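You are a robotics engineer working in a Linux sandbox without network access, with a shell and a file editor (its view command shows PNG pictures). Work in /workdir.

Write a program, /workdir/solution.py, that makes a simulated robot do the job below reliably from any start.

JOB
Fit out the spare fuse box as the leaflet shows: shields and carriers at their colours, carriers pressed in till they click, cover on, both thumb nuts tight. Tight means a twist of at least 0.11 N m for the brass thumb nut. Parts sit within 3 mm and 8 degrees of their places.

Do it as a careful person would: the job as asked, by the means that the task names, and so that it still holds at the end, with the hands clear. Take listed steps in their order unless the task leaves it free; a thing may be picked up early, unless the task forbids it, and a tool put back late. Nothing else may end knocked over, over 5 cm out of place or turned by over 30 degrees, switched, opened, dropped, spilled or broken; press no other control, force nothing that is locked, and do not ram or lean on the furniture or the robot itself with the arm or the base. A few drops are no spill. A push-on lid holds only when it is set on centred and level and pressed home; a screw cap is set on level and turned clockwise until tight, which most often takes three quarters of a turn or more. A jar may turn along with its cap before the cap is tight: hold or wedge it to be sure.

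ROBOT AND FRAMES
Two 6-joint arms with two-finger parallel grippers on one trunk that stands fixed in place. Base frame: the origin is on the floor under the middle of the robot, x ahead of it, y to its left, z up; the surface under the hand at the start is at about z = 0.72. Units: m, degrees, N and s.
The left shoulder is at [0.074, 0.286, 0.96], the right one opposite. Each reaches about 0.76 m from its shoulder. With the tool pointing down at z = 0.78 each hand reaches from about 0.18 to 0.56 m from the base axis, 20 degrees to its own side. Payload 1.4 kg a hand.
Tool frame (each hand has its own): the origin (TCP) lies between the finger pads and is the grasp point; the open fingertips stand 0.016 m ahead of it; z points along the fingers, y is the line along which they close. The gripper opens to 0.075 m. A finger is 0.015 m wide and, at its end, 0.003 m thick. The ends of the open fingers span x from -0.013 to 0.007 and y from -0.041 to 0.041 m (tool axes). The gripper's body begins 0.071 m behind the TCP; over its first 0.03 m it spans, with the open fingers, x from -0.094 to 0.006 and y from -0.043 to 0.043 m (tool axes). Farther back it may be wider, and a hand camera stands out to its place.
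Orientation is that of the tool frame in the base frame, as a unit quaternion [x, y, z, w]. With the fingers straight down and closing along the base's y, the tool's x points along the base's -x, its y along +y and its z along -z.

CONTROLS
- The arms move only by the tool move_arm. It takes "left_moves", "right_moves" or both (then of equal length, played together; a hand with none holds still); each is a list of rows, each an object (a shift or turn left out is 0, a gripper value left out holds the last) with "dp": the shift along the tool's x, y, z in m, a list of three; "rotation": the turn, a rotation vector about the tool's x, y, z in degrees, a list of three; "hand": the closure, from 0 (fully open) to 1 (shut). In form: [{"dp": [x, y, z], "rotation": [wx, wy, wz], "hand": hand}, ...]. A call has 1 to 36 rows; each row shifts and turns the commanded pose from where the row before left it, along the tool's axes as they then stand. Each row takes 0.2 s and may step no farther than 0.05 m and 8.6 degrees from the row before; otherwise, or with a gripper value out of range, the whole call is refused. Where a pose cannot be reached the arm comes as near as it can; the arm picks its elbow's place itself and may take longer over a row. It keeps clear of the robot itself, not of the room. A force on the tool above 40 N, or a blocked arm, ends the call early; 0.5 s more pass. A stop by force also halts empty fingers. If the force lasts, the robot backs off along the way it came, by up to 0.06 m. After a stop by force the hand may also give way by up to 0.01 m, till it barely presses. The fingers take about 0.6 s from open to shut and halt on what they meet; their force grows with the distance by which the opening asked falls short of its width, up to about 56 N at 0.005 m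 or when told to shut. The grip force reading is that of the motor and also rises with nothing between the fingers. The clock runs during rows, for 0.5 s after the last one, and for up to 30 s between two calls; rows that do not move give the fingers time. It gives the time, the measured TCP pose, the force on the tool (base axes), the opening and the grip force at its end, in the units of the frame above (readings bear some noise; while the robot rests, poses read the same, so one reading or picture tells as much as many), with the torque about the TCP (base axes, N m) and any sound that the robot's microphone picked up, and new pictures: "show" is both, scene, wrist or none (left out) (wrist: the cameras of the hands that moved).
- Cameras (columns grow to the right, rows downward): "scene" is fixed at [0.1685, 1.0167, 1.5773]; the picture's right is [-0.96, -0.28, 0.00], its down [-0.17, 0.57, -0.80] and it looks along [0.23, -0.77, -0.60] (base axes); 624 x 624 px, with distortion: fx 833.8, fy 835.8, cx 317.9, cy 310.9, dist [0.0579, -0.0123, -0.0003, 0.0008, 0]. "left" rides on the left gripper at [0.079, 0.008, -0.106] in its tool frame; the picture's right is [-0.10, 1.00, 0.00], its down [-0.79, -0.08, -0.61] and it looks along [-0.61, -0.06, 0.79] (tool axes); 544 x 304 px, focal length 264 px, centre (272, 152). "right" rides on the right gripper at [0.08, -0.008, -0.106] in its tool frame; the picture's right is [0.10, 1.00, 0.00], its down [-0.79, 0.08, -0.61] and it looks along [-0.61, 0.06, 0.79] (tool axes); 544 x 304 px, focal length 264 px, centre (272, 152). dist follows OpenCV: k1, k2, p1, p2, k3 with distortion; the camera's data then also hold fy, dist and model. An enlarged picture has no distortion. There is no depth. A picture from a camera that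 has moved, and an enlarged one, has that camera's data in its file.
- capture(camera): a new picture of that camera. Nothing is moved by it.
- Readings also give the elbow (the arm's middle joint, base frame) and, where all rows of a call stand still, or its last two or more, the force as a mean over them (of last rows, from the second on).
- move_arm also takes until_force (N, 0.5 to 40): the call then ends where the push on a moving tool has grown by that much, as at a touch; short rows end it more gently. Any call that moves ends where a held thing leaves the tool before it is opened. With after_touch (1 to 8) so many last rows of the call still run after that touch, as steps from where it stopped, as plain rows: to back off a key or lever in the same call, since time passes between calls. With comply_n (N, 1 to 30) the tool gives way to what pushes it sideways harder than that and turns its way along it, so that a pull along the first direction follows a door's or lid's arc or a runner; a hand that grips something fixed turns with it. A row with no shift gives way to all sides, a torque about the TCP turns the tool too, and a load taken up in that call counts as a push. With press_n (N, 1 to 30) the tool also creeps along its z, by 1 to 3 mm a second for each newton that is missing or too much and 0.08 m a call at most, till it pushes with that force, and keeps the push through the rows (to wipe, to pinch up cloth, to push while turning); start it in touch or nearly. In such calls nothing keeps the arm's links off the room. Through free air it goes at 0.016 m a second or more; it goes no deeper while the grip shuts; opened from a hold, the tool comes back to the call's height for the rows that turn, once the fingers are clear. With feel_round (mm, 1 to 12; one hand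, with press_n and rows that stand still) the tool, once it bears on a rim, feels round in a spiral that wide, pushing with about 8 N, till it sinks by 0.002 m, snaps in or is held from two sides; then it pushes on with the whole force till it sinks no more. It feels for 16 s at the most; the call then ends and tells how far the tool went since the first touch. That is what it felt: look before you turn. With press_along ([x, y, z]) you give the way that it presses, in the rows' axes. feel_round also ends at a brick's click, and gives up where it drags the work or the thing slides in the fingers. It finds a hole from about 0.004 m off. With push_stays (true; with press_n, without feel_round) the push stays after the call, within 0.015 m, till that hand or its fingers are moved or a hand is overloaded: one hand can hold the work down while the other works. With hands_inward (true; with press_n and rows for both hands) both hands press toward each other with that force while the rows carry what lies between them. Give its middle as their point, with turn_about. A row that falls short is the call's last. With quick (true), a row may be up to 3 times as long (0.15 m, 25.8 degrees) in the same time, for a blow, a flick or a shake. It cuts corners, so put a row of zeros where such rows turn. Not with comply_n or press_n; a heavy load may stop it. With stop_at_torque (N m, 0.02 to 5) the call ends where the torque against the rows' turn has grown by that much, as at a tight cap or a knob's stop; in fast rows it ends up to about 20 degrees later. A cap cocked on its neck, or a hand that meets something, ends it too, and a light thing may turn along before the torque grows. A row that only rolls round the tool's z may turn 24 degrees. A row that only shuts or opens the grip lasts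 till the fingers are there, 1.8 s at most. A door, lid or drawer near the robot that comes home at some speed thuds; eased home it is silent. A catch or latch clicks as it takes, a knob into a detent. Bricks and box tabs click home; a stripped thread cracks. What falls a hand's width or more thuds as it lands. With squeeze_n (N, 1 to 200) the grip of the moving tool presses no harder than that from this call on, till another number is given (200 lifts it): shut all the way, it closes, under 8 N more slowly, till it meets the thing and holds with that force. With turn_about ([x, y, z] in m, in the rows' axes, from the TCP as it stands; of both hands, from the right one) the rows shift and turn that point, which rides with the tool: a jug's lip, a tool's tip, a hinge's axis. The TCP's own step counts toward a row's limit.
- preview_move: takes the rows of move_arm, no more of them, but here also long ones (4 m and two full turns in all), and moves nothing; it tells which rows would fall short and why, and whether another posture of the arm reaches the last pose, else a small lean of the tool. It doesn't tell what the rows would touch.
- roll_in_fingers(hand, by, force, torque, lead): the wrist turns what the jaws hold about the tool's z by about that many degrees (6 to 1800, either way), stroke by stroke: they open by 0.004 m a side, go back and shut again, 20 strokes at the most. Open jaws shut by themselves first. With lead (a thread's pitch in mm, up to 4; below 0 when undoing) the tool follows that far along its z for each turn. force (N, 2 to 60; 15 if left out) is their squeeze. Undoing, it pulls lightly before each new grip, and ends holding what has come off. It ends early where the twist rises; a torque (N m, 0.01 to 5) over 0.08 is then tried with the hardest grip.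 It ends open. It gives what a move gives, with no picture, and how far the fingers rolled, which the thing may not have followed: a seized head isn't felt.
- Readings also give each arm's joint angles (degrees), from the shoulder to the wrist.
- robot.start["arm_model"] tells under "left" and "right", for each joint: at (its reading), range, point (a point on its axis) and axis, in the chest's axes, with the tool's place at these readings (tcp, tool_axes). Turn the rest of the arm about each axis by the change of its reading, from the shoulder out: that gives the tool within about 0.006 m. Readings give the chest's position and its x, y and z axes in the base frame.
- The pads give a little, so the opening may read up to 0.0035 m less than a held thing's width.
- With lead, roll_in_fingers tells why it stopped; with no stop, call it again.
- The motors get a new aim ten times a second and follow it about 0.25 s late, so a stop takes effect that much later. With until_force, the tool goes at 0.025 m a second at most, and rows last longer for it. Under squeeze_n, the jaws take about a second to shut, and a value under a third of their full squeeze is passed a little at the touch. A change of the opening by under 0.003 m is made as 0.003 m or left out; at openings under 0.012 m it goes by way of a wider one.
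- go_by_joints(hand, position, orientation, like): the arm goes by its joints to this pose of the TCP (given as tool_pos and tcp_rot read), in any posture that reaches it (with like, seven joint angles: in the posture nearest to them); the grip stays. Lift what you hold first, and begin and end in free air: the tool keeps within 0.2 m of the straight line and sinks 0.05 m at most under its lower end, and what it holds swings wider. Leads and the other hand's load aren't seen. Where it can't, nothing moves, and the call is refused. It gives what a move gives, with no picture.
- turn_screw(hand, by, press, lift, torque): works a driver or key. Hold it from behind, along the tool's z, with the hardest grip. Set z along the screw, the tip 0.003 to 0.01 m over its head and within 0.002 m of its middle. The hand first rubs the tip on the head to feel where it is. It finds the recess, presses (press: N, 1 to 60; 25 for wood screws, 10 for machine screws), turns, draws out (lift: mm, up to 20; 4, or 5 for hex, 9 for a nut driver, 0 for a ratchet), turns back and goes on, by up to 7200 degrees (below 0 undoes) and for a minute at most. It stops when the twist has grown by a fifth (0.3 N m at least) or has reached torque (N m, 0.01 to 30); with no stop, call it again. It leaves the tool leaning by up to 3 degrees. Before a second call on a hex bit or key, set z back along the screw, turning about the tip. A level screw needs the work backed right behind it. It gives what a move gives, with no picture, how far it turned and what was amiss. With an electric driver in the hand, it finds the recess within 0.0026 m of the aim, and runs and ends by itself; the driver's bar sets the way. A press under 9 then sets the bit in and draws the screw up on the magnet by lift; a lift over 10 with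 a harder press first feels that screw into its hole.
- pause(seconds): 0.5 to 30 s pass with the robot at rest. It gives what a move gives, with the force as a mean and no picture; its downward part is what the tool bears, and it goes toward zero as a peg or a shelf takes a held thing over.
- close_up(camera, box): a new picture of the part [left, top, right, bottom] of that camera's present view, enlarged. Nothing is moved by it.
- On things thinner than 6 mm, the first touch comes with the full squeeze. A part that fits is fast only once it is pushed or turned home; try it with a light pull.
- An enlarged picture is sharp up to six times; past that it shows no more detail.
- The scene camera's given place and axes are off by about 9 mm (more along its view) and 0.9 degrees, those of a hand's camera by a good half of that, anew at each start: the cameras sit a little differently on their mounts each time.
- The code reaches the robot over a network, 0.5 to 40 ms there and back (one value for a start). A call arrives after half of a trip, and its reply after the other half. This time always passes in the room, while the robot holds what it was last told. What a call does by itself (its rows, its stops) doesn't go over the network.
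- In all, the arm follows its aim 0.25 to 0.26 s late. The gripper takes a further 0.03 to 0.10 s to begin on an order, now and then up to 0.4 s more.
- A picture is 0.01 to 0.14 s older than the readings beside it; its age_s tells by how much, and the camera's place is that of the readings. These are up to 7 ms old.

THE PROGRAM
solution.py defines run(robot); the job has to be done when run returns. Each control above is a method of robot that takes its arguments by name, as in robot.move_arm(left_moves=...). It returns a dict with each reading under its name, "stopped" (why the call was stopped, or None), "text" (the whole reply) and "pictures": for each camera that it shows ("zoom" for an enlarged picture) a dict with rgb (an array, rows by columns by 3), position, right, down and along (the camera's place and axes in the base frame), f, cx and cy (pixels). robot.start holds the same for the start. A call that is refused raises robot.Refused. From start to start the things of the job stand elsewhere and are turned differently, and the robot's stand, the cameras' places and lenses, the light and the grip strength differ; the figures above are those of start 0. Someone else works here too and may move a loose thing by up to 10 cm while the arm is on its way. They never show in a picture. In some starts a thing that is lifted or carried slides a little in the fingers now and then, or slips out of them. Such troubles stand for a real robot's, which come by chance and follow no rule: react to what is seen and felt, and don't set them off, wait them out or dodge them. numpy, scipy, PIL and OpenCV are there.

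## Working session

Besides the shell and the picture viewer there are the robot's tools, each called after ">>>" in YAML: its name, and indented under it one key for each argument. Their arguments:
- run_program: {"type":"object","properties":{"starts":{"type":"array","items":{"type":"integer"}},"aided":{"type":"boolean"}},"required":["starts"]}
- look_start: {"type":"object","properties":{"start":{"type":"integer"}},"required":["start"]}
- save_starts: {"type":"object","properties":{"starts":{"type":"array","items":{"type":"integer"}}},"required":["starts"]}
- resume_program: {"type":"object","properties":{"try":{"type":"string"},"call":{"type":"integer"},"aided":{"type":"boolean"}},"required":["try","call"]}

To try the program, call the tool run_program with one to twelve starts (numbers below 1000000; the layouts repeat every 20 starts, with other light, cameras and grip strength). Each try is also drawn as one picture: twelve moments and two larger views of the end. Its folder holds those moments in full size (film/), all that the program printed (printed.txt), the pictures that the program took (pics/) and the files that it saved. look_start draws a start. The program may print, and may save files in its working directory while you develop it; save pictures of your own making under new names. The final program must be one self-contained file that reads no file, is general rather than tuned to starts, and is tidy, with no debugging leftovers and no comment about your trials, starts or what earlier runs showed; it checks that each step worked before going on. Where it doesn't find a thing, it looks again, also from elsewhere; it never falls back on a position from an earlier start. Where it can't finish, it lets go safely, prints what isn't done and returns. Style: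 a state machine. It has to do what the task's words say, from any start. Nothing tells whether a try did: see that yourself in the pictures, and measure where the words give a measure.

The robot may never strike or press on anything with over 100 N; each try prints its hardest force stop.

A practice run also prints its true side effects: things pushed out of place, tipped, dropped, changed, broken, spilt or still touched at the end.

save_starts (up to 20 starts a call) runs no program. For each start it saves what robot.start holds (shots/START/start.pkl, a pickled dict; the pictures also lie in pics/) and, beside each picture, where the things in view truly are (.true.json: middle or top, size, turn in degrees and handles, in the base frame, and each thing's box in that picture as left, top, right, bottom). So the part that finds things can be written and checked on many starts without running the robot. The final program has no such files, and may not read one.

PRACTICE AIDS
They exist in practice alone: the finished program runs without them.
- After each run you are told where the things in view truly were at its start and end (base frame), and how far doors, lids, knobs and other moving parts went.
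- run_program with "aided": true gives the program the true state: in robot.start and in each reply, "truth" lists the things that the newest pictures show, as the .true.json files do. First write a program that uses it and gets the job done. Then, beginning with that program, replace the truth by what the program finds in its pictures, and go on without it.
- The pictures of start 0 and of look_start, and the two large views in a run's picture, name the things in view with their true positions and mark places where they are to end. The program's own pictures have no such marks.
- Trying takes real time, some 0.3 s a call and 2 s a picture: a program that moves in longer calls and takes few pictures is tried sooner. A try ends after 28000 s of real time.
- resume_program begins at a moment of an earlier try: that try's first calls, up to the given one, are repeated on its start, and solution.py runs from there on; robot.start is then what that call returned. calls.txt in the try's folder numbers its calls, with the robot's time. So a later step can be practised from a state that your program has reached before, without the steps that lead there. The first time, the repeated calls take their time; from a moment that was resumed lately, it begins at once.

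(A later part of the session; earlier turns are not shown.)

```bash
cd /workdir && cat src/e_arm.py
```

```text
# ---------------------------------------------------------------- the arms

JOINTS = [0, 1, 3, 4, 5, 6]             # among the seven readings
ELBOW = 2
STIFFNESS = np.radians([80, 80, 80, 10, 10, 10])        # N m a degree
DOWN = np.diag([-1.0, 1, -1])
TRUNK = 0.155           # a hand that stays this far ahead is clear of the robot's body
CLEAR = 0.81            # the hands and their loads travel at this height, over the studs


class Setback(Exception):
    """A step did not go as meant; the job takes stock and tries again."""


def hand_pose(p, yaw=0.0, lean=0.0):
    """Fingers down, the camera on the robot's side at yaw 0; the hand leans to the camera's side."""
    return pose(p, rot(Z, yaw) @ rot(Y, -lean) @ DOWN)


def heading_of(T):
    return yaw_of(T @ pose(R=DOWN))


class Chain:
    """An arm's joints, as the robot's own model gives them."""

    def __init__(self, start, side):
        model = start['arm_model'][side]
        chest = pose(start['chest position'], square(np.array(start['chest axes']).T))
        self.zero = np.array(model['at'])[JOINTS]
        self.low, self.high = np.array(model['range'])[JOINTS].T
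        self.points = apply(chest, np.array(model['point'])[JOINTS])
        self.axes = unit(np.array(model['axis'])[JOINTS] @ chest[:3, :3].T)
        self.tool = chest @ pose(model['tcp'], square(np.array(model['tool_axes']).T))

    def forward(self, q):
        """The tool's pose, and its shift and turn for a degree of each joint."""
        T, axes, points = np.eye(4), [], []
        for axis, point, angle in zip(self.axes, self.points, q - self.zero):
            axes.append(T[:3, :3] @ axis)
            points.append(apply(T, point))
            R = rot(axis, angle)
            T = T @ pose(point - R @ point, R)
        T = T @ self.tool
        return T, np.radians(np.c_[np.cross(axes, T[:3, 3] - np.array(points)), axes].T)

    def inverse(self, goal, q):
        stretched = 0
        for _ in range(30):
            T, J = self.forward(q)
            miss = np.r_[goal[:3, 3] - T[:3, 3], rotvec(goal[:3, :3] @ T[:3, :3].T)]
            if np.abs(miss).max() < 2e-6:
                return q
            step = np.linalg.solve(J.T @ J + 1e-10 * np.eye(6), J.T @ miss)
            q = q + step * min(1, 25 / np.abs(step).max())
            stretched += q[ELBOW] < 18
            if stretched == 4:
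                break
            q[ELBOW] = max(q[ELBOW], 18)
        return None

    def room(self, q):
        """Degrees to the nearest limit; a nearly straight elbow counts as one."""
        return min((q - self.low).min(), (self.high - q).min(), (q[ELBOW] - 24) / 2)


class Lag:
    """How many degrees the joints come to rest short of their aims, learnt by a Kalman filter.

    It learns each joint's friction and sag, and by what twist the robot's aim differs from ours.
    """

    FRICTION = np.array([0.33, 0.34, 0.56, 0.7, 0.58, 0.58])
    LOAD = np.array([0, 140, 80, 0, 0, 0])
    NOISE = np.array([0.12, 0.2, 0.28, 0.25, 0.15, 0.16])
    DRIFT = np.array([0.04, 0.08, 0.12, 0.12, 0.04, 0.04])

    def __init__(self, chain):
        self.chain, self.x = chain, np.zeros(18)
        self.cov = np.diag(np.r_[[0.08] * 6, [0.15] * 6, [0] * 6] ** 2)

    def forget_aim(self):
        self.x[12:], self.cov[12:], self.cov[:, 12:] = 0, 0, 0
        self.cov[12:, 12:] = np.diag(spread(0.7, 0.1) ** 2)

    def model(self, q, way):
        T, J = self.chain.forward(q)
        H = np.c_[np.diag(way), np.eye(6), np.linalg.solve(J, lever(T[:3, 3] - (0.4, 0, 0.85)))]
        return way * (self.FRICTION - self.LOAD * J[2]) + H @ self.x, H

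    def learn(self, path, aim, q):
        """Take in where the joints came to rest at the end of a path through free air."""
        way = np.sign(path[-1] - path[-2])
        steady = np.cumprod(way * np.diff(path, axis=0)[::-1] >= 0, axis=0)
        run = (way * steady * np.diff(path, axis=0)[::-1]).sum(0)
        lag, H = self.model(q, way)
        miss = aim - q - lag
        self.cov[6:12, 6:12] += np.diag(self.DRIFT ** 2) * (min(np.ptp(path, axis=0).max() / 30, 1) + 0.02)
        k = run > 0.3
        doubt = H[k] @ self.cov @ H[k].T + np.diag(self.NOISE[k] ** 2)
        if k.any() and miss[k] @ np.linalg.solve(doubt, miss[k]) < 60:
            gain = self.cov @ H[k].T @ np.linalg.inv(doubt)
            self.x, self.cov = self.x + gain @ miss[k], self.cov - gain @ H[k] @ self.cov


class Arm:
    """One arm with its hand and camera. Poses are true ones, as far as the camera has taught.

    The joints are springs with friction, so each is aimed past its goal by its lag, and is
    aimed at where it stands when it is to stay.
    """

    def __init__(self, robot, side):
        self.robot, self.side, self.sign = robot, side, 1 if side == 'left' else -1
        self.chain = Chain(robot.start, side)
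        self.stand, self.offsets, self.lag = np.zeros(3), np.zeros(6), Lag(self.chain)
        self.sightings, self.wide = [], View(robot.start['pictures'][side])
        self.held, self.in_hand = None, None        # a part, and its pose in the tool's frame
        self.clicked = self.slipped = False
        self.read(robot.start)
        self.lose_step()
        picture = robot.start['pictures'][side]
        axes = np.array([picture[k] for k in ('right', 'down', 'along')]).T
        self.mount = inv(self.tool) @ pose(picture['position'], square(axes))
        self.finger_mount, self.mount_cov = self.mount, np.diag(spread(4, 0.4) ** 2)

    # -- where it is

    def read(self, reply):
        self.reply = reply
        q = np.array(reply[self.side + '_joint angles'])[JOINTS]
        T, J = self.chain.forward(q)
        J, miss = J[:3], np.array(reply[self.side + '_tool_pos']) - T[:3, 3]
        self.q = q + J.T @ np.linalg.solve(J @ J.T + 1e-6 * np.eye(3), miss)
        self.gap = reply[self.side + '_finger_gap']
        self.clicked |= any(line.startswith('heard') and 'snap' in line for line in reply['text'].splitlines())
        self.twist = reply[self.side + '_moment'][2]

    def forward(self, q):
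        T, J = self.chain.forward(q + self.offsets)
        return pose(self.stand) @ T, J

    def inverse(self, T, near=None):
        """The readings at which the tool is at T, or None."""
        if near is None:
            out = T[:3, 3] - self.chain.points[0]
            heading = np.degrees(np.arctan2(out[1], out[0]))
            roll = wrap(heading - heading_of(T))
            near = np.array([-self.sign * heading, 45, 70, 55, 90, -self.sign * roll])
        q = self.chain.inverse(pose(-self.stand) @ T, near + self.offsets)
        return None if q is None else q - self.offsets

    def room(self, *poses):
        """The least joint room at these tool poses; below 0 if one is out of reach."""
        qs = (self.inverse(T) for T in poses)
        return min(-9 if q is None else self.chain.room(q) for q in qs)

    @property
    def tool(self):
        return self.forward(self.q)[0]

    @property
    def camera(self):
        return self.tool @ self.mount

    # -- moving

    def send(self, aims, rest=0, **options):
        """Aim the joints at each of these angles in turn, then wait `rest` rows.

        The robot rounds each row, so what is rounded off is made up for in the next one.
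        """
        rows, longest = [], np.array([0.04, np.radians(20 if options.get('quick') else 8)])
        for aim in aims:
            for n in itertools.count(1):
                poses = [self.chain.forward(q)[0] for q in np.linspace(self.aim, aim, n + 1)]
                if all((norm(untwist(inv(a) @ b).reshape(2, 3)) < longest).all() for a, b in zip(poses, poses[1:])):
                    break
            for T in poses[1:]:
                step = untwist(inv(self.aimed) @ T)
                dp, rotation = step[:3].round(4), np.degrees(step[3:]).round(2)
                rows.append({'dp': dp.tolist(), 'rotation': rotation.tolist()})
                self.aimed = self.aimed @ twist(np.r_[dp, np.radians(rotation)])
            self.aim = np.array(aim)
        rows += [{}] * rest
        for k in range(0, len(rows), 36):
            self.play(rows[k:k + 36], **options)

    def lose_step(self):
        """The robot has changed its aim; till it is known again, take it to be where the tool is."""
        self.aim, self.aimed, self.in_step = self.q.copy(), self.chain.forward(self.q)[0], False

    def play(self, rows, **options):
        try:
            self.read(self.robot.move_arm(**{self.side + '_moves': rows}, **options))
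            trouble = self.reply['stopped']
        except self.robot.Refused as refusal:
            trouble = str(refusal)
        if trouble:
            self.slipped |= 'left the tool' in trouble
            self.lose_step()
            raise Setback(trouble)
        if 'out of reach' in self.reply['text']:
            P('!! short', self.reply['text'][:200])
            self.lose_step()

    def led(self, path):
        """The aims that draw the joints along a path against their friction."""
        stays = np.abs(path - self.q).max(0) < 0.1
        way, aims = np.zeros(6), []
        for q, step in zip(path[1:], np.diff(path, axis=0)):
            way = np.where(stays | (np.abs(step) < 0.01), way, np.sign(step))
            if not aims:
                aims.append(self.q + self.lag.model(self.q, 0.8 * way)[0])
            aims.append(np.where(stays, self.q, q) + self.lag.model(q, way)[0])
        return aims

    def path_to(self, goal, pace, start):
        """Joint angles along a straight line to a tool pose, `pace` m apart."""
        here = self.forward(start)[0]
        close = norm(untwist(inv(here) @ goal)[3:]) < 0.5
        end = self.inverse(goal, start if close else None)
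        if end is None or self.chain.room(end) < 1.5:
            raise Setback(f'the {self.side} hand does not reach there')
        n = int(max(norm(goal[:3, 3] - here[:3, 3]), np.abs(end - start).max() * 0.005) / pace) + 1
        path = []
        for s in np.arange(1, n + 1) / n:
            q = start + s * (end - start)
            T = pose(here[:3, 3] + s * (goal - here)[:3, 3], self.forward(q)[0][:3, :3])
            on_line = self.inverse(T, q)
            path.append(q if on_line is None or self.chain.room(on_line) < 1.5 else on_line)
        return path

    def move(self, *goals, pace=0.025, rest=3, free=True):
        """Go straight to each tool pose in turn; `free` if nothing is touched on the way."""
        path = [self.q]
        for goal in goals:
            path += self.path_to(goal, pace, path[-1])
        path = np.array(path)
        self.send(self.led(path), rest)
        if free and not self.in_step:
            self.get_in_step()
        elif free and rest:
            self.lag.learn(path, self.aim, self.q)

    def rise(self, by, **options):
        """Go straight up, or as nearly so as the joints allow."""
        goal = shift(z=by) @ self.tool
        if self.room(goal) > 1.5:
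            return self.move(goal, **options)
        J = self.forward(self.q)[1] * np.array([1, 1, 1, 0.05, 0.05, 0.05])[:, None]
        step = np.linalg.solve(J.T @ J + 1e-7 * np.eye(6), J[2] * by)
        end = np.clip(self.q + step, self.chain.low + 2, self.chain.high - 2)
        self.send(self.led(np.linspace(self.q, end, 5)), rest=3)

    def holds_fast(self):
        """Whether a light pull upward leaves the held part where it is."""
        low = self.tool[2, 3]
        self.rise(0.01, pace=0.005, free=False)
        P('  pull', (self.tool[2, 3] - low) / MM)
        return self.tool[2, 3] - low < 0.004

    def travel(self, goal):
        """Go up, over and down to a tool pose."""
        points = hand_points(round(self.gap / MM))
        if self.held:
            points = np.r_[points, apply(self.in_hand, self.held.kind.shape.P)]
        dip = lambda T: max(0, CLEAR - apply(T, points)[:, 2].min())
        ends = [shift(z=dip(T)) @ T for T in (self.tool, goal)]
        if np.abs(untwist(inv(self.tool) @ goal) / spread(40, 15)).max() < 1:
            ends = []
        elif self.room(ends[0]) < 1.5:
            self.rise((ends.pop(0) - self.tool)[2, 3])
        elif self.held:
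            more = max(dip(self.forward(q)[0]) for q in self.path_to(ends[1], 0.03, self.inverse(ends[0])))
            higher = [shift(z=more) @ T for T in ends]
            ends = higher if more > 0.01 and self.room(*higher) > 3 else ends
        self.move(*ends, goal, pace=0.03, rest=4)

    def park(self):
        self.travel(hand_pose((0.3, self.sign * 0.44, 0.95)))

    def hover(self, place):
        """Bring the held part to a pose in free air."""
        self.move(place @ inv(self.in_hand), pace=0.012)

    def lead(self, *places, pace=0.002, rest=2):
        """Lead the held part through these poses; the soft joints give way where it touches."""
        self.move(*(T @ inv(self.in_hand) for T in places), pace=pace, rest=rest, free=False)

    def bend(self, newtons, point, q):
        """How far past `q` the joints are aimed so that a point of the tool presses straight down."""
        T, J = self.forward(q)
        rate = J[2] + np.cross(J[3:].T, T[:3, :3] @ point)[:, 2]
        return self.lag.model(q, np.zeros(6))[0] - newtons * np.degrees(rate) / STIFFNESS

    def push(self, newtons, point, since):
        self.send(np.linspace(self.aim, self.q + self.bend(newtons, point, since), 5)[1:], rest=3)

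    def swing(self, axis, grip, heading):
        """Carry the hand round the z axis of a frame to a heading; `grip` is its pose in that frame."""
        start, path = heading_of(self.tool), [self.q]
        for angle in np.linspace(start, heading, int(abs(heading - start) / 13) + 2)[1:]:
            path.append(self.inverse(axis @ turn(Z, angle - heading_of(axis @ grip)) @ grip, path[-1]))
            if path[-1] is None or self.chain.room(path[-1]) < 1.5:
                raise Setback(f'the {self.side} hand does not get round')
        self.send(self.led(np.array(path)), rest=1, quick=True)

    def get_in_step(self):
        """In free air, make the robot's own aim known again, after a call that has changed it."""
        self.lose_step()
        self.read(self.robot.go_by_joints(
            hand=self.side, position=self.aimed[:3, 3].tolist(), like=np.insert(self.q, 2, 0).tolist(),
            orientation=Rotation.from_matrix(self.aimed[:3, :3]).as_quat().tolist()))
        self.in_step = not self.reply['stopped']
        self.lag.forget_aim()

    def grip(self, gap, squeeze=None):
        """Open the fingers to a gap; at 0 they shut on what is there."""
        options = {} if squeeze is None else {'squeeze_n': squeeze}
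        self.play([{'hand': float(np.clip(1 - gap / OPEN, 0, 1))}, {}, {}], **options)

    # -- seeing

    def look(self, around=None, zoom=2):
        """A picture, or an enlarged one around a point in the camera's frame."""
        if around is None:
            return View(self.robot.capture(camera=self.side)['pictures'][self.side])
        size = np.array([self.wide.width, self.wide.height])
        part = size // 16 * round(16 / zoom)
        corner = np.clip(self.wide.project(np.asarray(around)) - part / 2, 0, size - part).astype(int)
        box = np.r_[corner, corner + part].tolist()
        return View(self.robot.close_up(camera=self.side, box=box)['pictures']['zoom'])

    def hiders(self):
        """The hand's own parts in the camera's frame."""
        return [s.moved(inv(self.mount), 0.5 * MM) for s in hand_solids(self.gap)]

    def find_fingers(self):
        """Learn how the camera sits on the hand from the outline of the open fingers."""
        guess, shape = inv(self.mount), fingers_shape(self.gap)
        view = self.look(apply(guess, (0.006, 0, -0.015)), 2)
        ray = unit(apply(guess, FINGERTIP))
        fits = [Fit([view], shape, guess, spread(4, 0.4), search=12, start=pose(ray * k * MM) @ guess)
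                for k in range(-14, 15, 2)]
        best = max(fits, key=lambda fit: fit.score)
        if best.score < 0.55:
            return False
        self.mount = self.finger_mount = inv(best.T)
        self.mount_cov = best.cov + np.diag(spread(0.3, 0.25) ** 2)
        return True

    def calibrate(self, base, fit):
        """Learn the joints' errors from one more sight of the base, which stands at `base`."""
        seen = base @ inv(fit.T)
        carry = np.kron(np.eye(2), base[:3, :3]) @ lever(inv(fit.T)[:3, 3])
        cov = 4 * carry @ fit.cov @ carry.T + np.diag(spread(0.7, 0.15) ** 2)
        self.sightings.append((self.q, seen, np.linalg.inv(cov)))
        prior = np.zeros((14, 14))
        prior[:8, :8] = np.diag(np.array([0.02, 0.02, 3, 1, 1, 3, 2, 3]) ** -2.0)
        prior[8:, 8:] = np.linalg.inv(self.mount_cov)
        x = np.r_[self.stand[:2], self.offsets, untwist(self.mount @ inv(self.finger_mount))]
        for _ in range(3):
            H, g = prior.copy(), -prior @ x
            for q, seen, weight in self.sightings:
                tool, joints = self.forward(q)
                camera = tool @ self.mount
                carry = lever((camera - tool)[:3, 3])
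                J = np.c_[np.eye(6)[:, :2], carry @ joints, carry @ np.kron(np.eye(2), tool[:3, :3])]
                miss = np.r_[(seen - camera)[:3, 3], rotvec(seen[:3, :3] @ camera[:3, :3].T)]
                trust = 1 / (1 + miss @ weight @ miss / 30) if len(self.sightings) > 5 else 1
                H, g = H + trust * J.T @ weight @ J, g + trust * J.T @ weight @ miss
            x = x + np.linalg.solve(H, g)
            self.stand, self.offsets = np.r_[x[:2], 0], x[2:8]
            self.mount = twist(x[8:]) @ self.finger_mount
```

```bash
cd /workdir && cat src/b_edges.py | sed -n 1,60p; cat src/f_find.py; cat t_st.py
```

```text
# ---------------------------------------------------------------- edge models

class Solid:
    """A convex body, normals . x <= offsets, that hides what lies behind it."""

    def __init__(self, normals, offsets):
        self.normals, self.offsets = np.array(normals, float), np.array(offsets, float)

    @staticmethod
    def box(lo, hi):
        return Solid(np.r_[np.eye(3), -np.eye(3)], np.r_[hi, np.negative(lo)])

    @staticmethod
    def around(points):
        planes = np.unique(ConvexHull(points).equations.round(6), axis=0)
        return Solid(planes[:, :3], -planes[:, 3])

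    def moved(self, T, grow=0.0):
        normals = self.normals @ T[:3, :3].T
        return Solid(normals, self.offsets + normals @ T[:3, 3] + grow)

    def hides(self, eye, P):
        gap = self.offsets - self.normals @ eye
        rate = (P - eye) @ self.normals.T
        with np.errstate(divide='ignore', invalid='ignore'):
            at = gap / rate
        enter = np.where(rate < 0, at, 0).max(1)
        leave = np.where(rate >= 0, at, 1).min(1)
        return np.maximum(enter, 0) < np.minimum(leave, 1)

    def depth(self, P):
        """How far points lie inside; below 0 outside."""
        return (self.offsets[:, None] - self.normals @ np.atleast_2d(P).T).min(0)


class Shape:
    """A thing's edges as sample points, in its own frame. Lengths are given in mm.

    Each sample has a place, a direction, an outward side, the normals of the two faces that
    meet there, a rounding radius, and whether it is darker (-1) or brighter (1) outside.
    """

    def __init__(self, step):
        self.step, self.rows, self.tags, self.solids, self.faces = step, [], [], [], []

    def paint(self, paint, normal, xs, ys, zs):
        """Spots on one face that all show the same paint."""
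        self.faces.append((paint, normal, np.array(list(itertools.product(xs, ys, zs))) * MM))

    def line(self, a, b, out, face, other=None, radius=0, outline=False, sign=0, tag='',
             margin=0.6, step=None):
        a, b = np.array(a, float), np.array(b, float)
        length = np.linalg.norm(b - a)
        along, inner = (b - a) / length, max(length - 2 * margin, 0)
        n = max(1, round(inner / (step or self.step)))
        for s in (length - inner) / 2 + (np.arange(n) + 0.5) * inner / n:
            self.rows.append(np.r_[(a + s * along) * MM, along, out, face,
                                   face if other is None else other, radius * MM, outline, sign])
            self.tags.append(tag)



# ---------------------------------------------------------------- finding things

def tints(rgb):
    """How strongly colours are blue, yellow, red and green."""
    r, g, b = np.moveaxis(rgb, -1, 0)
    top = rgb.max(-1) + 15
    return {'blue': (b - r) / top - 0.5 * np.maximum(g - b, 0) / top,
            'yellow': (np.minimum(r, g) - b - np.abs(r - g)) / top,
            'red': (r - np.maximum(g, b) - 2 * np.maximum(g - b, 0)) / top,
            'green': (g - np.maximum(r, b)) / top * 1.5}


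def blobs(field, levels, smallest=12):
    """Outlines of the patches in which a field passes each of the levels."""
    for level in levels:
        mask = cv2.morphologyEx((field > level).astype(np.uint8), cv2.MORPH_OPEN, np.ones((3, 3)))
        for outline in cv2.findContours(mask, cv2.RETR_EXTERNAL, cv2.CHAIN_APPROX_SIMPLE)[0]:
            if cv2.contourArea(outline) >= smallest:
                yield cv2.convexHull(outline)[:, 0].astype(np.float32)


def centroid(outline):
    m = cv2.moments(outline)
    return np.array([m['m10'], m['m01']]) / m['m00']


def on_level(view, camera, uv, z):
    """Where the rays through pixels meet the level z."""
    rays = view.rays(uv) @ camera[:3, :3].T
    return camera[:3, 3] + rays * (z - camera[2, 3]) / np.minimum(rays[..., 2:], -0.02)


def on_table(point):
    return 0.2 < point[0] < 0.73 and abs(point[1]) < 0.72


def label_places():
    return np.array([(-45.85, way_y(way), 0) for way in range(6)]) * MM


def labels_agree(view, T, hiders):
    """Whether the coloured labels that show have their ways' colours, with the base at T."""
    votes = []
    for place, colour in zip(label_places(), WAYS):
        C = apply(T, place + np.array([(x, y, 0) for x in (-4.6, 4.6) for y in (-8, 0, 8)]) * MM)
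        uv = view.project(C)
        free = view.inside(uv) & (C[:, 2] > 0.02)
        for solid in hiders:
            free &= ~solid.hides(np.zeros(3), C)
        if free.sum() >= 3 and colour != 'white':
            tint = tints(np.median(view.colours(uv[free]), axis=0))
            votes.append(max(tint, key=tint.get) == colour and tint[colour] > 0.06)
    return sum(votes) >= 2 and sum(votes) > 0.6 * len(votes)


def find_base(view, camera, hiders, doubt):
    """The base's fit, from its row of coloured labels; `doubt` is that of the camera's pose."""
    spots = []
    for colour, field in tints(view.blurred(0.8)).items():
        for outline in blobs(field, (0.15, 0.3)):
            area = cv2.contourArea(on_level(view, camera, outline, PLATE)[:, :2].astype(np.float32))
            if 90 < area / MM ** 2 < 450:
                spots.append((WAYS.index(colour), on_level(view, camera, centroid(outline), PLATE)))
    places, guesses = label_places(), []
    for (i, a), (j, b) in itertools.combinations(sorted(spots, key=lambda s: s[0]), 2):
        if i < j and 0.8 < norm(b - a) / norm(places[j] - places[i]) < 1.25:
            R = rot(Z, np.degrees(np.arctan2(a[0] - b[0], b[1] - a[1])))
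            T = pose((a + b) / 2 - R @ (places[i] + places[j]) / 2, R)
            backing = {k for k, p in spots if norm(apply(T, places[k]) - p) < 0.007}
            guesses.append((len(backing) + (j - i) / 10, T))
    fits = []
    for _, T in sorted(guesses, key=lambda g: -g[0])[:6]:
        guess = inv(camera) @ T
        rough = Fit([view], BASE, guess, doubt, hiders, reach=5, tags=('label',))
        fit = Fit([view], BASE, guess, doubt, hiders, reach=5, start=rough.T)
        if fit.share('label')[0] > 0.5 and fit.score > 0.3 and labels_agree(view, fit.T, hiders):
            fits.append(fit)
    return max(fits, key=lambda fit: fit.score, default=None)


class Part:
    """A loose part: its sort, colour and pose, and how well it was seen."""

    def __init__(self, kind, colour, T, score=0.0, fallen=False):
        self.kind, self.colour, self.T, self.score, self.fallen = kind, colour, T, score, fallen
        self.place = None

    def __str__(self):
        return f'{self.colour} {self.kind.name}'

    @property
    def middle(self):
        return apply(self.T, self.kind.middle)

    @property
    def lying(self):
        return tilt_of(self.T) > 45

    def solids(self, grow=0.0):
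        return [solid.moved(self.T, grow) for solid in self.kind.solids]


ON_SIDE = turn(X, 90)
STANCES = (np.eye(4), ON_SIDE, turn(X, -90), turn(X, 180), turn(Y, 90), turn(Y, -90))      # on each face
RESTS = (   # a sort, its pose on a floor at z = 0, and the box in mm that shows as one patch
    (SHIELD, np.eye(4), (-24, -12, 0), (24, 12, 12)),
    (CARRIER, shift(z=0.019), (-22, -10, 14), (22, 10, 22)),
    (CARRIER, shift(z=0.019), (-22, -10, 0), (22, 10, 22)),
    (CARRIER, shift(z=0.010) @ ON_SIDE, (-22, -10, 14), (22, 10, 22)),
    (CARRIER, shift(z=0.010) @ ON_SIDE, (-22, -10, 0), (22, 10, 22)),
    (COVER, np.eye(4), (-32, -117, 40), (32, 117, 41)),
    (NUT, np.eye(4), (-8.5, -8.5, 0), (8.5, 8.5, 12)))


def paleness(rgb):
    return rgb.min(-1) / (rgb.max(-1) + 1)


def colour_name(kind, rgb):
    """The name of a colour that this sort of part may have, or None."""
    r, g, b = rgb
    if kind is NUT:
        return 'brass' if paleness(rgb) < 0.65 and 0.66 * r < g < 0.98 * r and b < g and r > 50 else None
    tint = tints(rgb)
    best = max(tint, key=tint.get)
    if kind is not COVER and tint[best] > 0.2:
        return best
    if paleness(rgb) > 0.72 and rgb.max() > 140:
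        return 'cream' if kind is COVER else 'white'
    return None


def colour_of(view, kind, T, hiders=()):
    """The colour of a part at T in the camera's frame; None unless its faces and marks look right."""
    faces = []
    for paint, normal, spots in kind.shape.faces:
        C = apply(T, spots)
        uv, facing = view.project(C), -unit(C.mean(0)) @ T[:3, :3] @ normal
        free = view.inside(uv)
        for solid in hiders:
            free &= ~solid.hides(np.zeros(3), C)
        if facing > 0.4 and free.mean() > 0.6:
            faces.append((facing * free.sum(), paint, view.colours(uv[free])))
    painted = lambda name: [rgb for _, paint, rgb in sorted(faces, key=lambda f: -f[0]) if paint == name]
    if not painted('own'):
        return None
    own = np.median(painted('own')[0], axis=0)
    even = lambda rgb: np.mean(norm(rgb - np.median(rgb, axis=0)) < 0.3 * rgb.max() + 10) > 0.75
    marks = [np.sort(rgb.max(1))[:2].mean() < 0.75 * own.max() for rgb in painted('hole')]
    marks += [paleness(grey) > 0.6 and norm(grey - own) > 0.25 * own.max() and even(rgb)
              for rgb in painted('window') for grey in [np.median(rgb, axis=0)]]
    marks = marks or [np.median(paleness(rgb)) > 0.65 and np.median(rgb) > 130 and even(rgb)
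                      for rgb in painted('pale')[:1]]
    if not (marks and all(marks) and even(painted('own')[0])):
        return None
    name = colour_name(kind, own)
    shaded = [colour_name(kind, np.median(rgb, axis=0)) for rgb in painted('own')[1:] + painted('hole')]
    return 'yellow' if name == 'white' and shaded.count('yellow') > len(shaded) / 2 else name


def convincing(fit):
    """Whether both a part's outline and its smaller marks were found."""
    body, count = fit.share('body')
    marks = max(fit.share('mark', 'blade')[0], fit.share('inside')[0], fit.share('handle')[0] - 0.2)
    return count >= 25 and body > 0.55 and fit.score > 0.64 and marks > 0.45


def outline_of(view, kind, T):
    return cv2.convexHull(view.project(apply(T, corners(kind.lo, kind.hi))).astype(np.float32))


def stands_out(view, kind, T):
    """Whether a pale part at T is paler than what lies around it."""
    outline = outline_of(view, kind, T).round().astype(np.int32)
    masks = [cv2.fillConvexPoly(np.zeros((view.height, view.width), np.uint8), outline, 1)]
    masks += [cv2.dilate(masks[0], np.ones((size, size))) for size in (7, 11)]
    light = view.blurred(0.7).min(-1)
    return np.percentile(light[masks[2] > masks[1]], 75) < 0.78 * np.percentile(light[masks[0] > 0], 80)


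def patch_guesses(view, camera, outline, rest):
    """Poses in which a resting part would show as this patch, each with its overlap."""
    kind, stance, lo, hi = rest
    box = apply(stance, corners(lo, hi) * MM)
    middle, area, back = box.mean(0), cv2.contourArea(outline), inv(camera)
    spot = on_level(view, camera, centroid(outline), TRAY - 0.001 + middle[2])
    if not on_table(spot):
        return []
    guesses = []
    for yaw in [0] if kind is NUT else range(0, 180, 3 if kind is COVER else 9):
        T = pose(spot, rot(Z, yaw)) @ pose(-middle)
        shown = cv2.convexHull(view.project(apply(back @ T, box)).astype(np.float32))[:, 0]
        size = cv2.contourArea(shown)
        if not 0.3 < area / size < 2.2:
            return []
        common = cv2.intersectConvexConvex(shown, outline)[0]
        guesses.append((common / (size + area - common), yaw))
    overlap, yaw = max(guesses)
    ways = (0, 180) if kind is CARRIER and tilt_of(stance) > 45 else (0,)
    slides = (0, -0.02, 0.02, -0.04, 0.04) if kind is COVER else (0,)
    return [(overlap, pose(spot, rot(Z, yaw + way)) @ shift(y=slide) @ pose(-middle) @ stance)
            for way in ways for slide in slides]


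def find_parts(view, camera, hiders):
    """All loose parts that a picture shows resting in the trays or on the table."""
    rgb = view.blurred(0.7)
    fields = [(field, (0.2, 0.35), (SHIELD, CARRIER)) for field in tints(rgb).values()]
    fields.append((rgb.min(-1), range(120, 245, 20), (SHIELD, CARRIER, COVER, NUT)))
    fields.append(((rgb[..., 1] - rgb[..., 2]) / (rgb.max(-1) + 15), (0.15, 0.3, 0.42), (NUT,)))
    guesses = []
    for field, levels, kinds in fields:
        for outline in blobs(field, levels, 60):
            for rest in RESTS:
                if rest[0] in kinds:
                    guesses += [(overlap, rest[0], T) for overlap, T in
                                patch_guesses(view, camera, outline, rest) if overlap > 0.5]
    tried, found = [], []
    for _, kind, T in sorted(guesses, key=lambda g: -g[0]):
        if any(k is kind and norm((T - U)[:3, 3]) < 0.004 and abs(T[:3, 0] @ U[:3, 0]) > 0.97
               and T[:3, 2] @ U[:3, 2] > 0.9 for k, U in tried):
            continue
        tried.append((kind, T))
        fit = Fit([view], kind.shape, inv(camera) @ T, resting_doubt(kind, T), hiders, 3.5, 10 if kind is COVER else 5)
        if convincing(fit):
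            colour = colour_of(view, kind, fit.T, hiders)
            if colour in ('white', 'cream') and not stands_out(view, kind, fit.T):
                colour = None
            if colour or kind is CARRIER:
                found.append((Part(kind, colour, camera @ fit.T, fit.score), outline_of(view, kind, fit.T)))
    kept = []
    for part, outline in sorted(found, key=lambda f: -f[0].score - 0.05 * bool(f[0].colour)):
        if all(cv2.intersectConvexConvex(outline, other)[0] < 0.5 * min(map(cv2.contourArea, (outline, other)))
               for _, other in kept):
            kept.append((part, outline))
    return [part for part, _ in kept if part.colour]


def resting_doubt(kind, T):
    """How a resting part may differ from a guess: along the floor much, off it little."""
    up = np.abs(T[2, :3]) > 0.7
    return np.r_[np.where(up, 3 * MM, 10 * MM), np.radians(np.where(up & (kind is not NUT), 10, 1))]


# ---------------------------------------------------------------- finding a fallen part

def edge_field(view):
    """Each pixel's edge as a vector at twice its angle, of length 1 where the edge is clear."""
    gx, gy = (cv2.Sobel(view.blurred(0.6), -1, dx, 1 - dx, scale=0.25) for dx in (1, 0))
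    field = np.stack([(gx * gx - gy * gy).sum(-1), 2 * (gx * gy).sum(-1)], -1)
    return field / (norm(field)[..., None] + 16 ** 2)


def paint_field(view, colour):
    """How much each pixel looks like a colour, from -1 to 1."""
    rgb = view.blurred(0.8)
    r, g, b = np.moveaxis(rgb + 1, -1, 0) / (rgb.max(-1) + 15)
    if colour == 'brass':
        deep = (rgb[..., 1] - rgb[..., 2]) / (rgb[..., 1] + 12)
        around = cv2.medianBlur(np.uint8(255 * deep.clip(0, 1)), 91) / 255
        signs = (deep - around - 0.08) / 0.08, (deep - 0.3) / 0.1, (g / r - 0.58) / 0.05, (1 - g / r) / 0.05
    elif colour == 'dark':
        signs = [(0.85 - rgb.sum(-1) / (view.blurred(6).sum(-1) + 1)) / 0.2]
    elif colour == 'white':
        signs = (paleness(rgb) - 0.72) / 0.08, (rgb.max(-1) / np.median(rgb.max(-1)) - 1) / 0.3
    elif colour == 'cream':
        warm = np.maximum((g - b - 0.03) / 0.04, (rgb.min(-1) - 210) / 20)
        signs = (g / r - 0.86) / 0.05, (paleness(rgb) - 0.55) / 0.08, warm
    else:
        signs = [(tints(rgb)[colour] - 0.2) / 0.1]
    return np.float32(np.min(signs, axis=0).clip(-1, 1))


@functools.cache
def aspects(shape):
    """Ways to look at a shape, some of its edge samples, and which of these show from each way."""
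    ways = unit(np.random.default_rng(0).normal(size=(600, 3)))
    k = np.arange(0, len(shape.P), len(shape.P) // 130 + 1)
    return ways, k, np.array([np.isin(k, shape.seen_from(0.25 * way)[0]) for way in ways])


class Hunt:
    """Looks in one picture for a part that may lie any way up, with a swarm of poses.

    A pose of the swarm is a rotation R and the place p of the part's middle, in the camera's frame.
    """

    def __init__(self, view, camera, part, near, hiders, solids):
        self.view, self.camera, self.kind, self.near = view, camera, part.kind, near
        self.hiders, self.solids, self.rng = hiders, solids, np.random.default_rng(0)
        rays = view.rays(np.indices((view.width, view.height)).T.reshape(-1, 2))
        hidden = np.any([solid.hides(np.zeros(3), rays) for solid in hiders], axis=0)
        self.free = cv2.erode(np.float32(~hidden).reshape(view.height, view.width), np.ones((3, 3)))
        self.edges = edge_field(view) * self.free[..., None]
        colours = {('own', 'wall'): part.colour, **({('hole',): 'dark'} if part.kind is NUT else {('pale',): 'cream'})}
        self.paints = {paints: paint_field(view, colour) * self.free for paints, colour in colours.items()}

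    def at(self, field, C):
        uv = self.view.project(C).astype(np.float32)
        return cv2.remap(field, uv[..., 0], uv[..., 1], cv2.INTER_LINEAR)

    def merits(self, R, p, blur):
        """How well poses agree with the picture's edges and colours."""
        if len(p) > 3000:
            return np.r_[self.merits(R[:3000], p[:3000], blur), self.merits(R[3000:], p[3000:], blur)]
        kind, shape = self.kind, self.kind.shape
        placed = lambda P: (P - kind.middle) @ R.transpose(0, 2, 1) + p[:, None]
        ways, k, shows = aspects(shape)
        eye = unit(-np.einsum('nji,nj->ni', R, p))
        P = shape.P[k] + 0.7 * shape.out[k] * shape.radius[k, None]
        C = placed(P)
        t = placed(P + shape.along[k]) - C
        u, v = np.moveaxis(t[..., :2] - C[..., :2] * t[..., 2:] / C[..., 2:], -1, 0)
        edge = self.at(cv2.GaussianBlur(self.edges, (0, 0), blur), C) * max(1, blur / 1.5)
        found = (edge[..., 0] * (v * v - u * u) - edge[..., 1] * 2 * u * v) / (u * u + v * v + 1e-9)
        weight = shows[(eye @ ways.T).argmax(1)] * np.minimum(np.hypot(u, v), 1) / shows.sum(1).mean()
        merit = (weight * (np.minimum(found, 0.8) - 0.25 * self.at(self.free, C))).sum(1)
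        for paints, field in self.paints.items():
            faces = [(spots, np.maximum(eye @ normal, 0)) for paint, normal, spots in shape.faces if paint in paints]
            agreed = sum(facing * self.at(field, placed(spots)).sum(1) for spots, facing in faces)
            merit += 0.25 * agreed / (sum(facing * len(spots) for spots, facing in faces) + 2)
        return merit - self.oddness(self.camera[2, :3] @ R, apply(self.camera, p))

    def oddness(self, ups, middles):
        """How unlikely poses are: sunk into things or afloat, reared up, or far from the search."""
        size = self.kind.size
        heights = np.abs(ups) @ size
        low = middles[:, 2] - heights / 2
        depth = np.max([solid.depth(middles) for solid in self.solids], axis=0)
        sunk = np.maximum(TABLE - 0.004 - low, 0) + 8 * np.maximum(depth + 0.002, 0) * (self.kind is not COVER)
        afloat = np.maximum(np.minimum(low - TRAY, -depth - size.max() / 2) - 0.004, 0)
        reared = 2 * np.sort(np.abs(ups))[:, 1] if self.kind is NUT else (heights - size.min()) / size.max()
        far = np.maximum(norm((middles - self.near)[:, :2]) - 0.15, 0)
        return 20 * sunk + 10 * afloat + 0.15 * reared + 0.6 * far

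    def shaken(self, R, p, steps):
        """The poses moved at random, their corners by about so many mm."""
        size, d = self.kind.size, self.rng.normal(size=(len(p), 7)) * steps[:, None] * MM
        R = R @ Rotation.from_rotvec(2 * d[:, :3] / np.sqrt(size @ size - size ** 2)).as_matrix()
        return R, p * (1 + 4 * d[:, 6:]) + np.einsum('nij,nj->ni', R, d[:, 3:6] * (0.6 + size / 0.08))

    def seeds(self, count=30000):
        """Poses that put the part's colour on pixels of that colour, most of them near the search."""
        view, camera, kind, rng = self.view, self.camera, self.kind, self.rng
        uv = np.indices((view.width, view.height)).T.reshape(-1, 2)
        weight = np.exp(-norm((on_level(view, camera, uv, PLATE) - self.near)[:, :2]) / 0.06)
        weight *= (self.paints['own', 'wall'].ravel() > 0.3) + 1e-6
        uv = rng.choice(uv, count, p=weight / weight.sum())
        stances = rng.choice([T[:3, :3] for T in STANCES if np.abs(T[2, :3]) @ kind.size < 0.1], count)
        R = camera[:3, :3].T @ Rotation.from_rotvec(rng.uniform(0, 2 * np.pi, (count, 1)) * Z).as_matrix() @ stances
        R = self.shaken(R, np.zeros((count, 3)), np.full(count, 9))[0]
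        spots = np.concatenate([spots for paint, _, spots in kind.shape.faces if paint in ('own', 'wall')])
        spots = np.einsum('nij,nj->ni', R, rng.choice(spots - kind.middle, count))
        up = camera[2, :3]
        heights = TABLE + rng.uniform(0, 0.07 if kind is NUT else 0.035, count) + np.abs(up @ R) @ kind.size / 2 + spots @ up
        return R, apply(inv(camera), on_level(view, camera, uv, heights[:, None])) - spots

    def best(self):
        """The likeliest pose of the part as a fit, and its merit."""
        R, p = self.seeds()
        merits = self.merits(R, p, 3.5)
        for k in range(14):
            kept, blur = int(1500 * 0.72 ** k) + 10, 1 + 2.5 * 0.75 ** k
            tries = 8000 // kept
            parents = np.repeat(np.argsort(-merits)[:kept], tries)
            steps = blur * self.rng.uniform(0.2, 1.5, len(parents)) * (np.arange(len(parents)) % tries > 0)
            R, p = self.shaken(R[parents], p[parents], steps)
            merits = self.merits(R, p, blur)
            heirs = np.arange(kept) * tries + merits.reshape(kept, tries).argmax(1)
            R, p, merits = R[heirs], p[heirs], merits[heirs]
        guesses = (righted(self.kind, self.camera @ pose(*one) @ pose(-self.kind.middle)) for one in zip(p, R))
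        fits = [Fit([self.view], self.kind.shape, inv(self.camera) @ T, spread(5, 8), self.hiders, 2.5) for T in guesses]
        T = np.array([fit.T @ pose(self.kind.middle) for fit in fits])
        return max(zip(fits, self.merits(T[:, :3, :3], T[:, :3, 3], 1)), key=lambda pair: pair[0].score + pair[1])


def righted(kind, T):
    """Of the poses in which a shield or a nut looks the same, the most nearly upright and square."""
    if kind in (SHIELD, NUT) and T[2, 2] < 0:
        T = T @ shift(z=kind.size[2]) @ turn(X, 180)
    return T @ turn(Z, -np.degrees(np.arctan2(T[2, 0], T[2, 1]))) if kind is NUT else T
from dev import *
import sys
exec(source())
def P(*a): pass
def load(run,n):
    class U(pickle.Unpickler):
        def persistent_load(self,k): return None if k=='robot' else globals()[k]
    return U(open(f'runs/{run}/st{n}.pkl','rb')).load()
if __name__=='__main__':
  for n in sys.argv[2:]:
    j=load(sys.argv[1],n); print(n)
    for p in j.world.parts+j.world.racks:
        if not p.place: print('  ',p,p.middle*1000,round(yaw_of(p.T)),round(tilt_of(p.T)),round(p.score,2))
```

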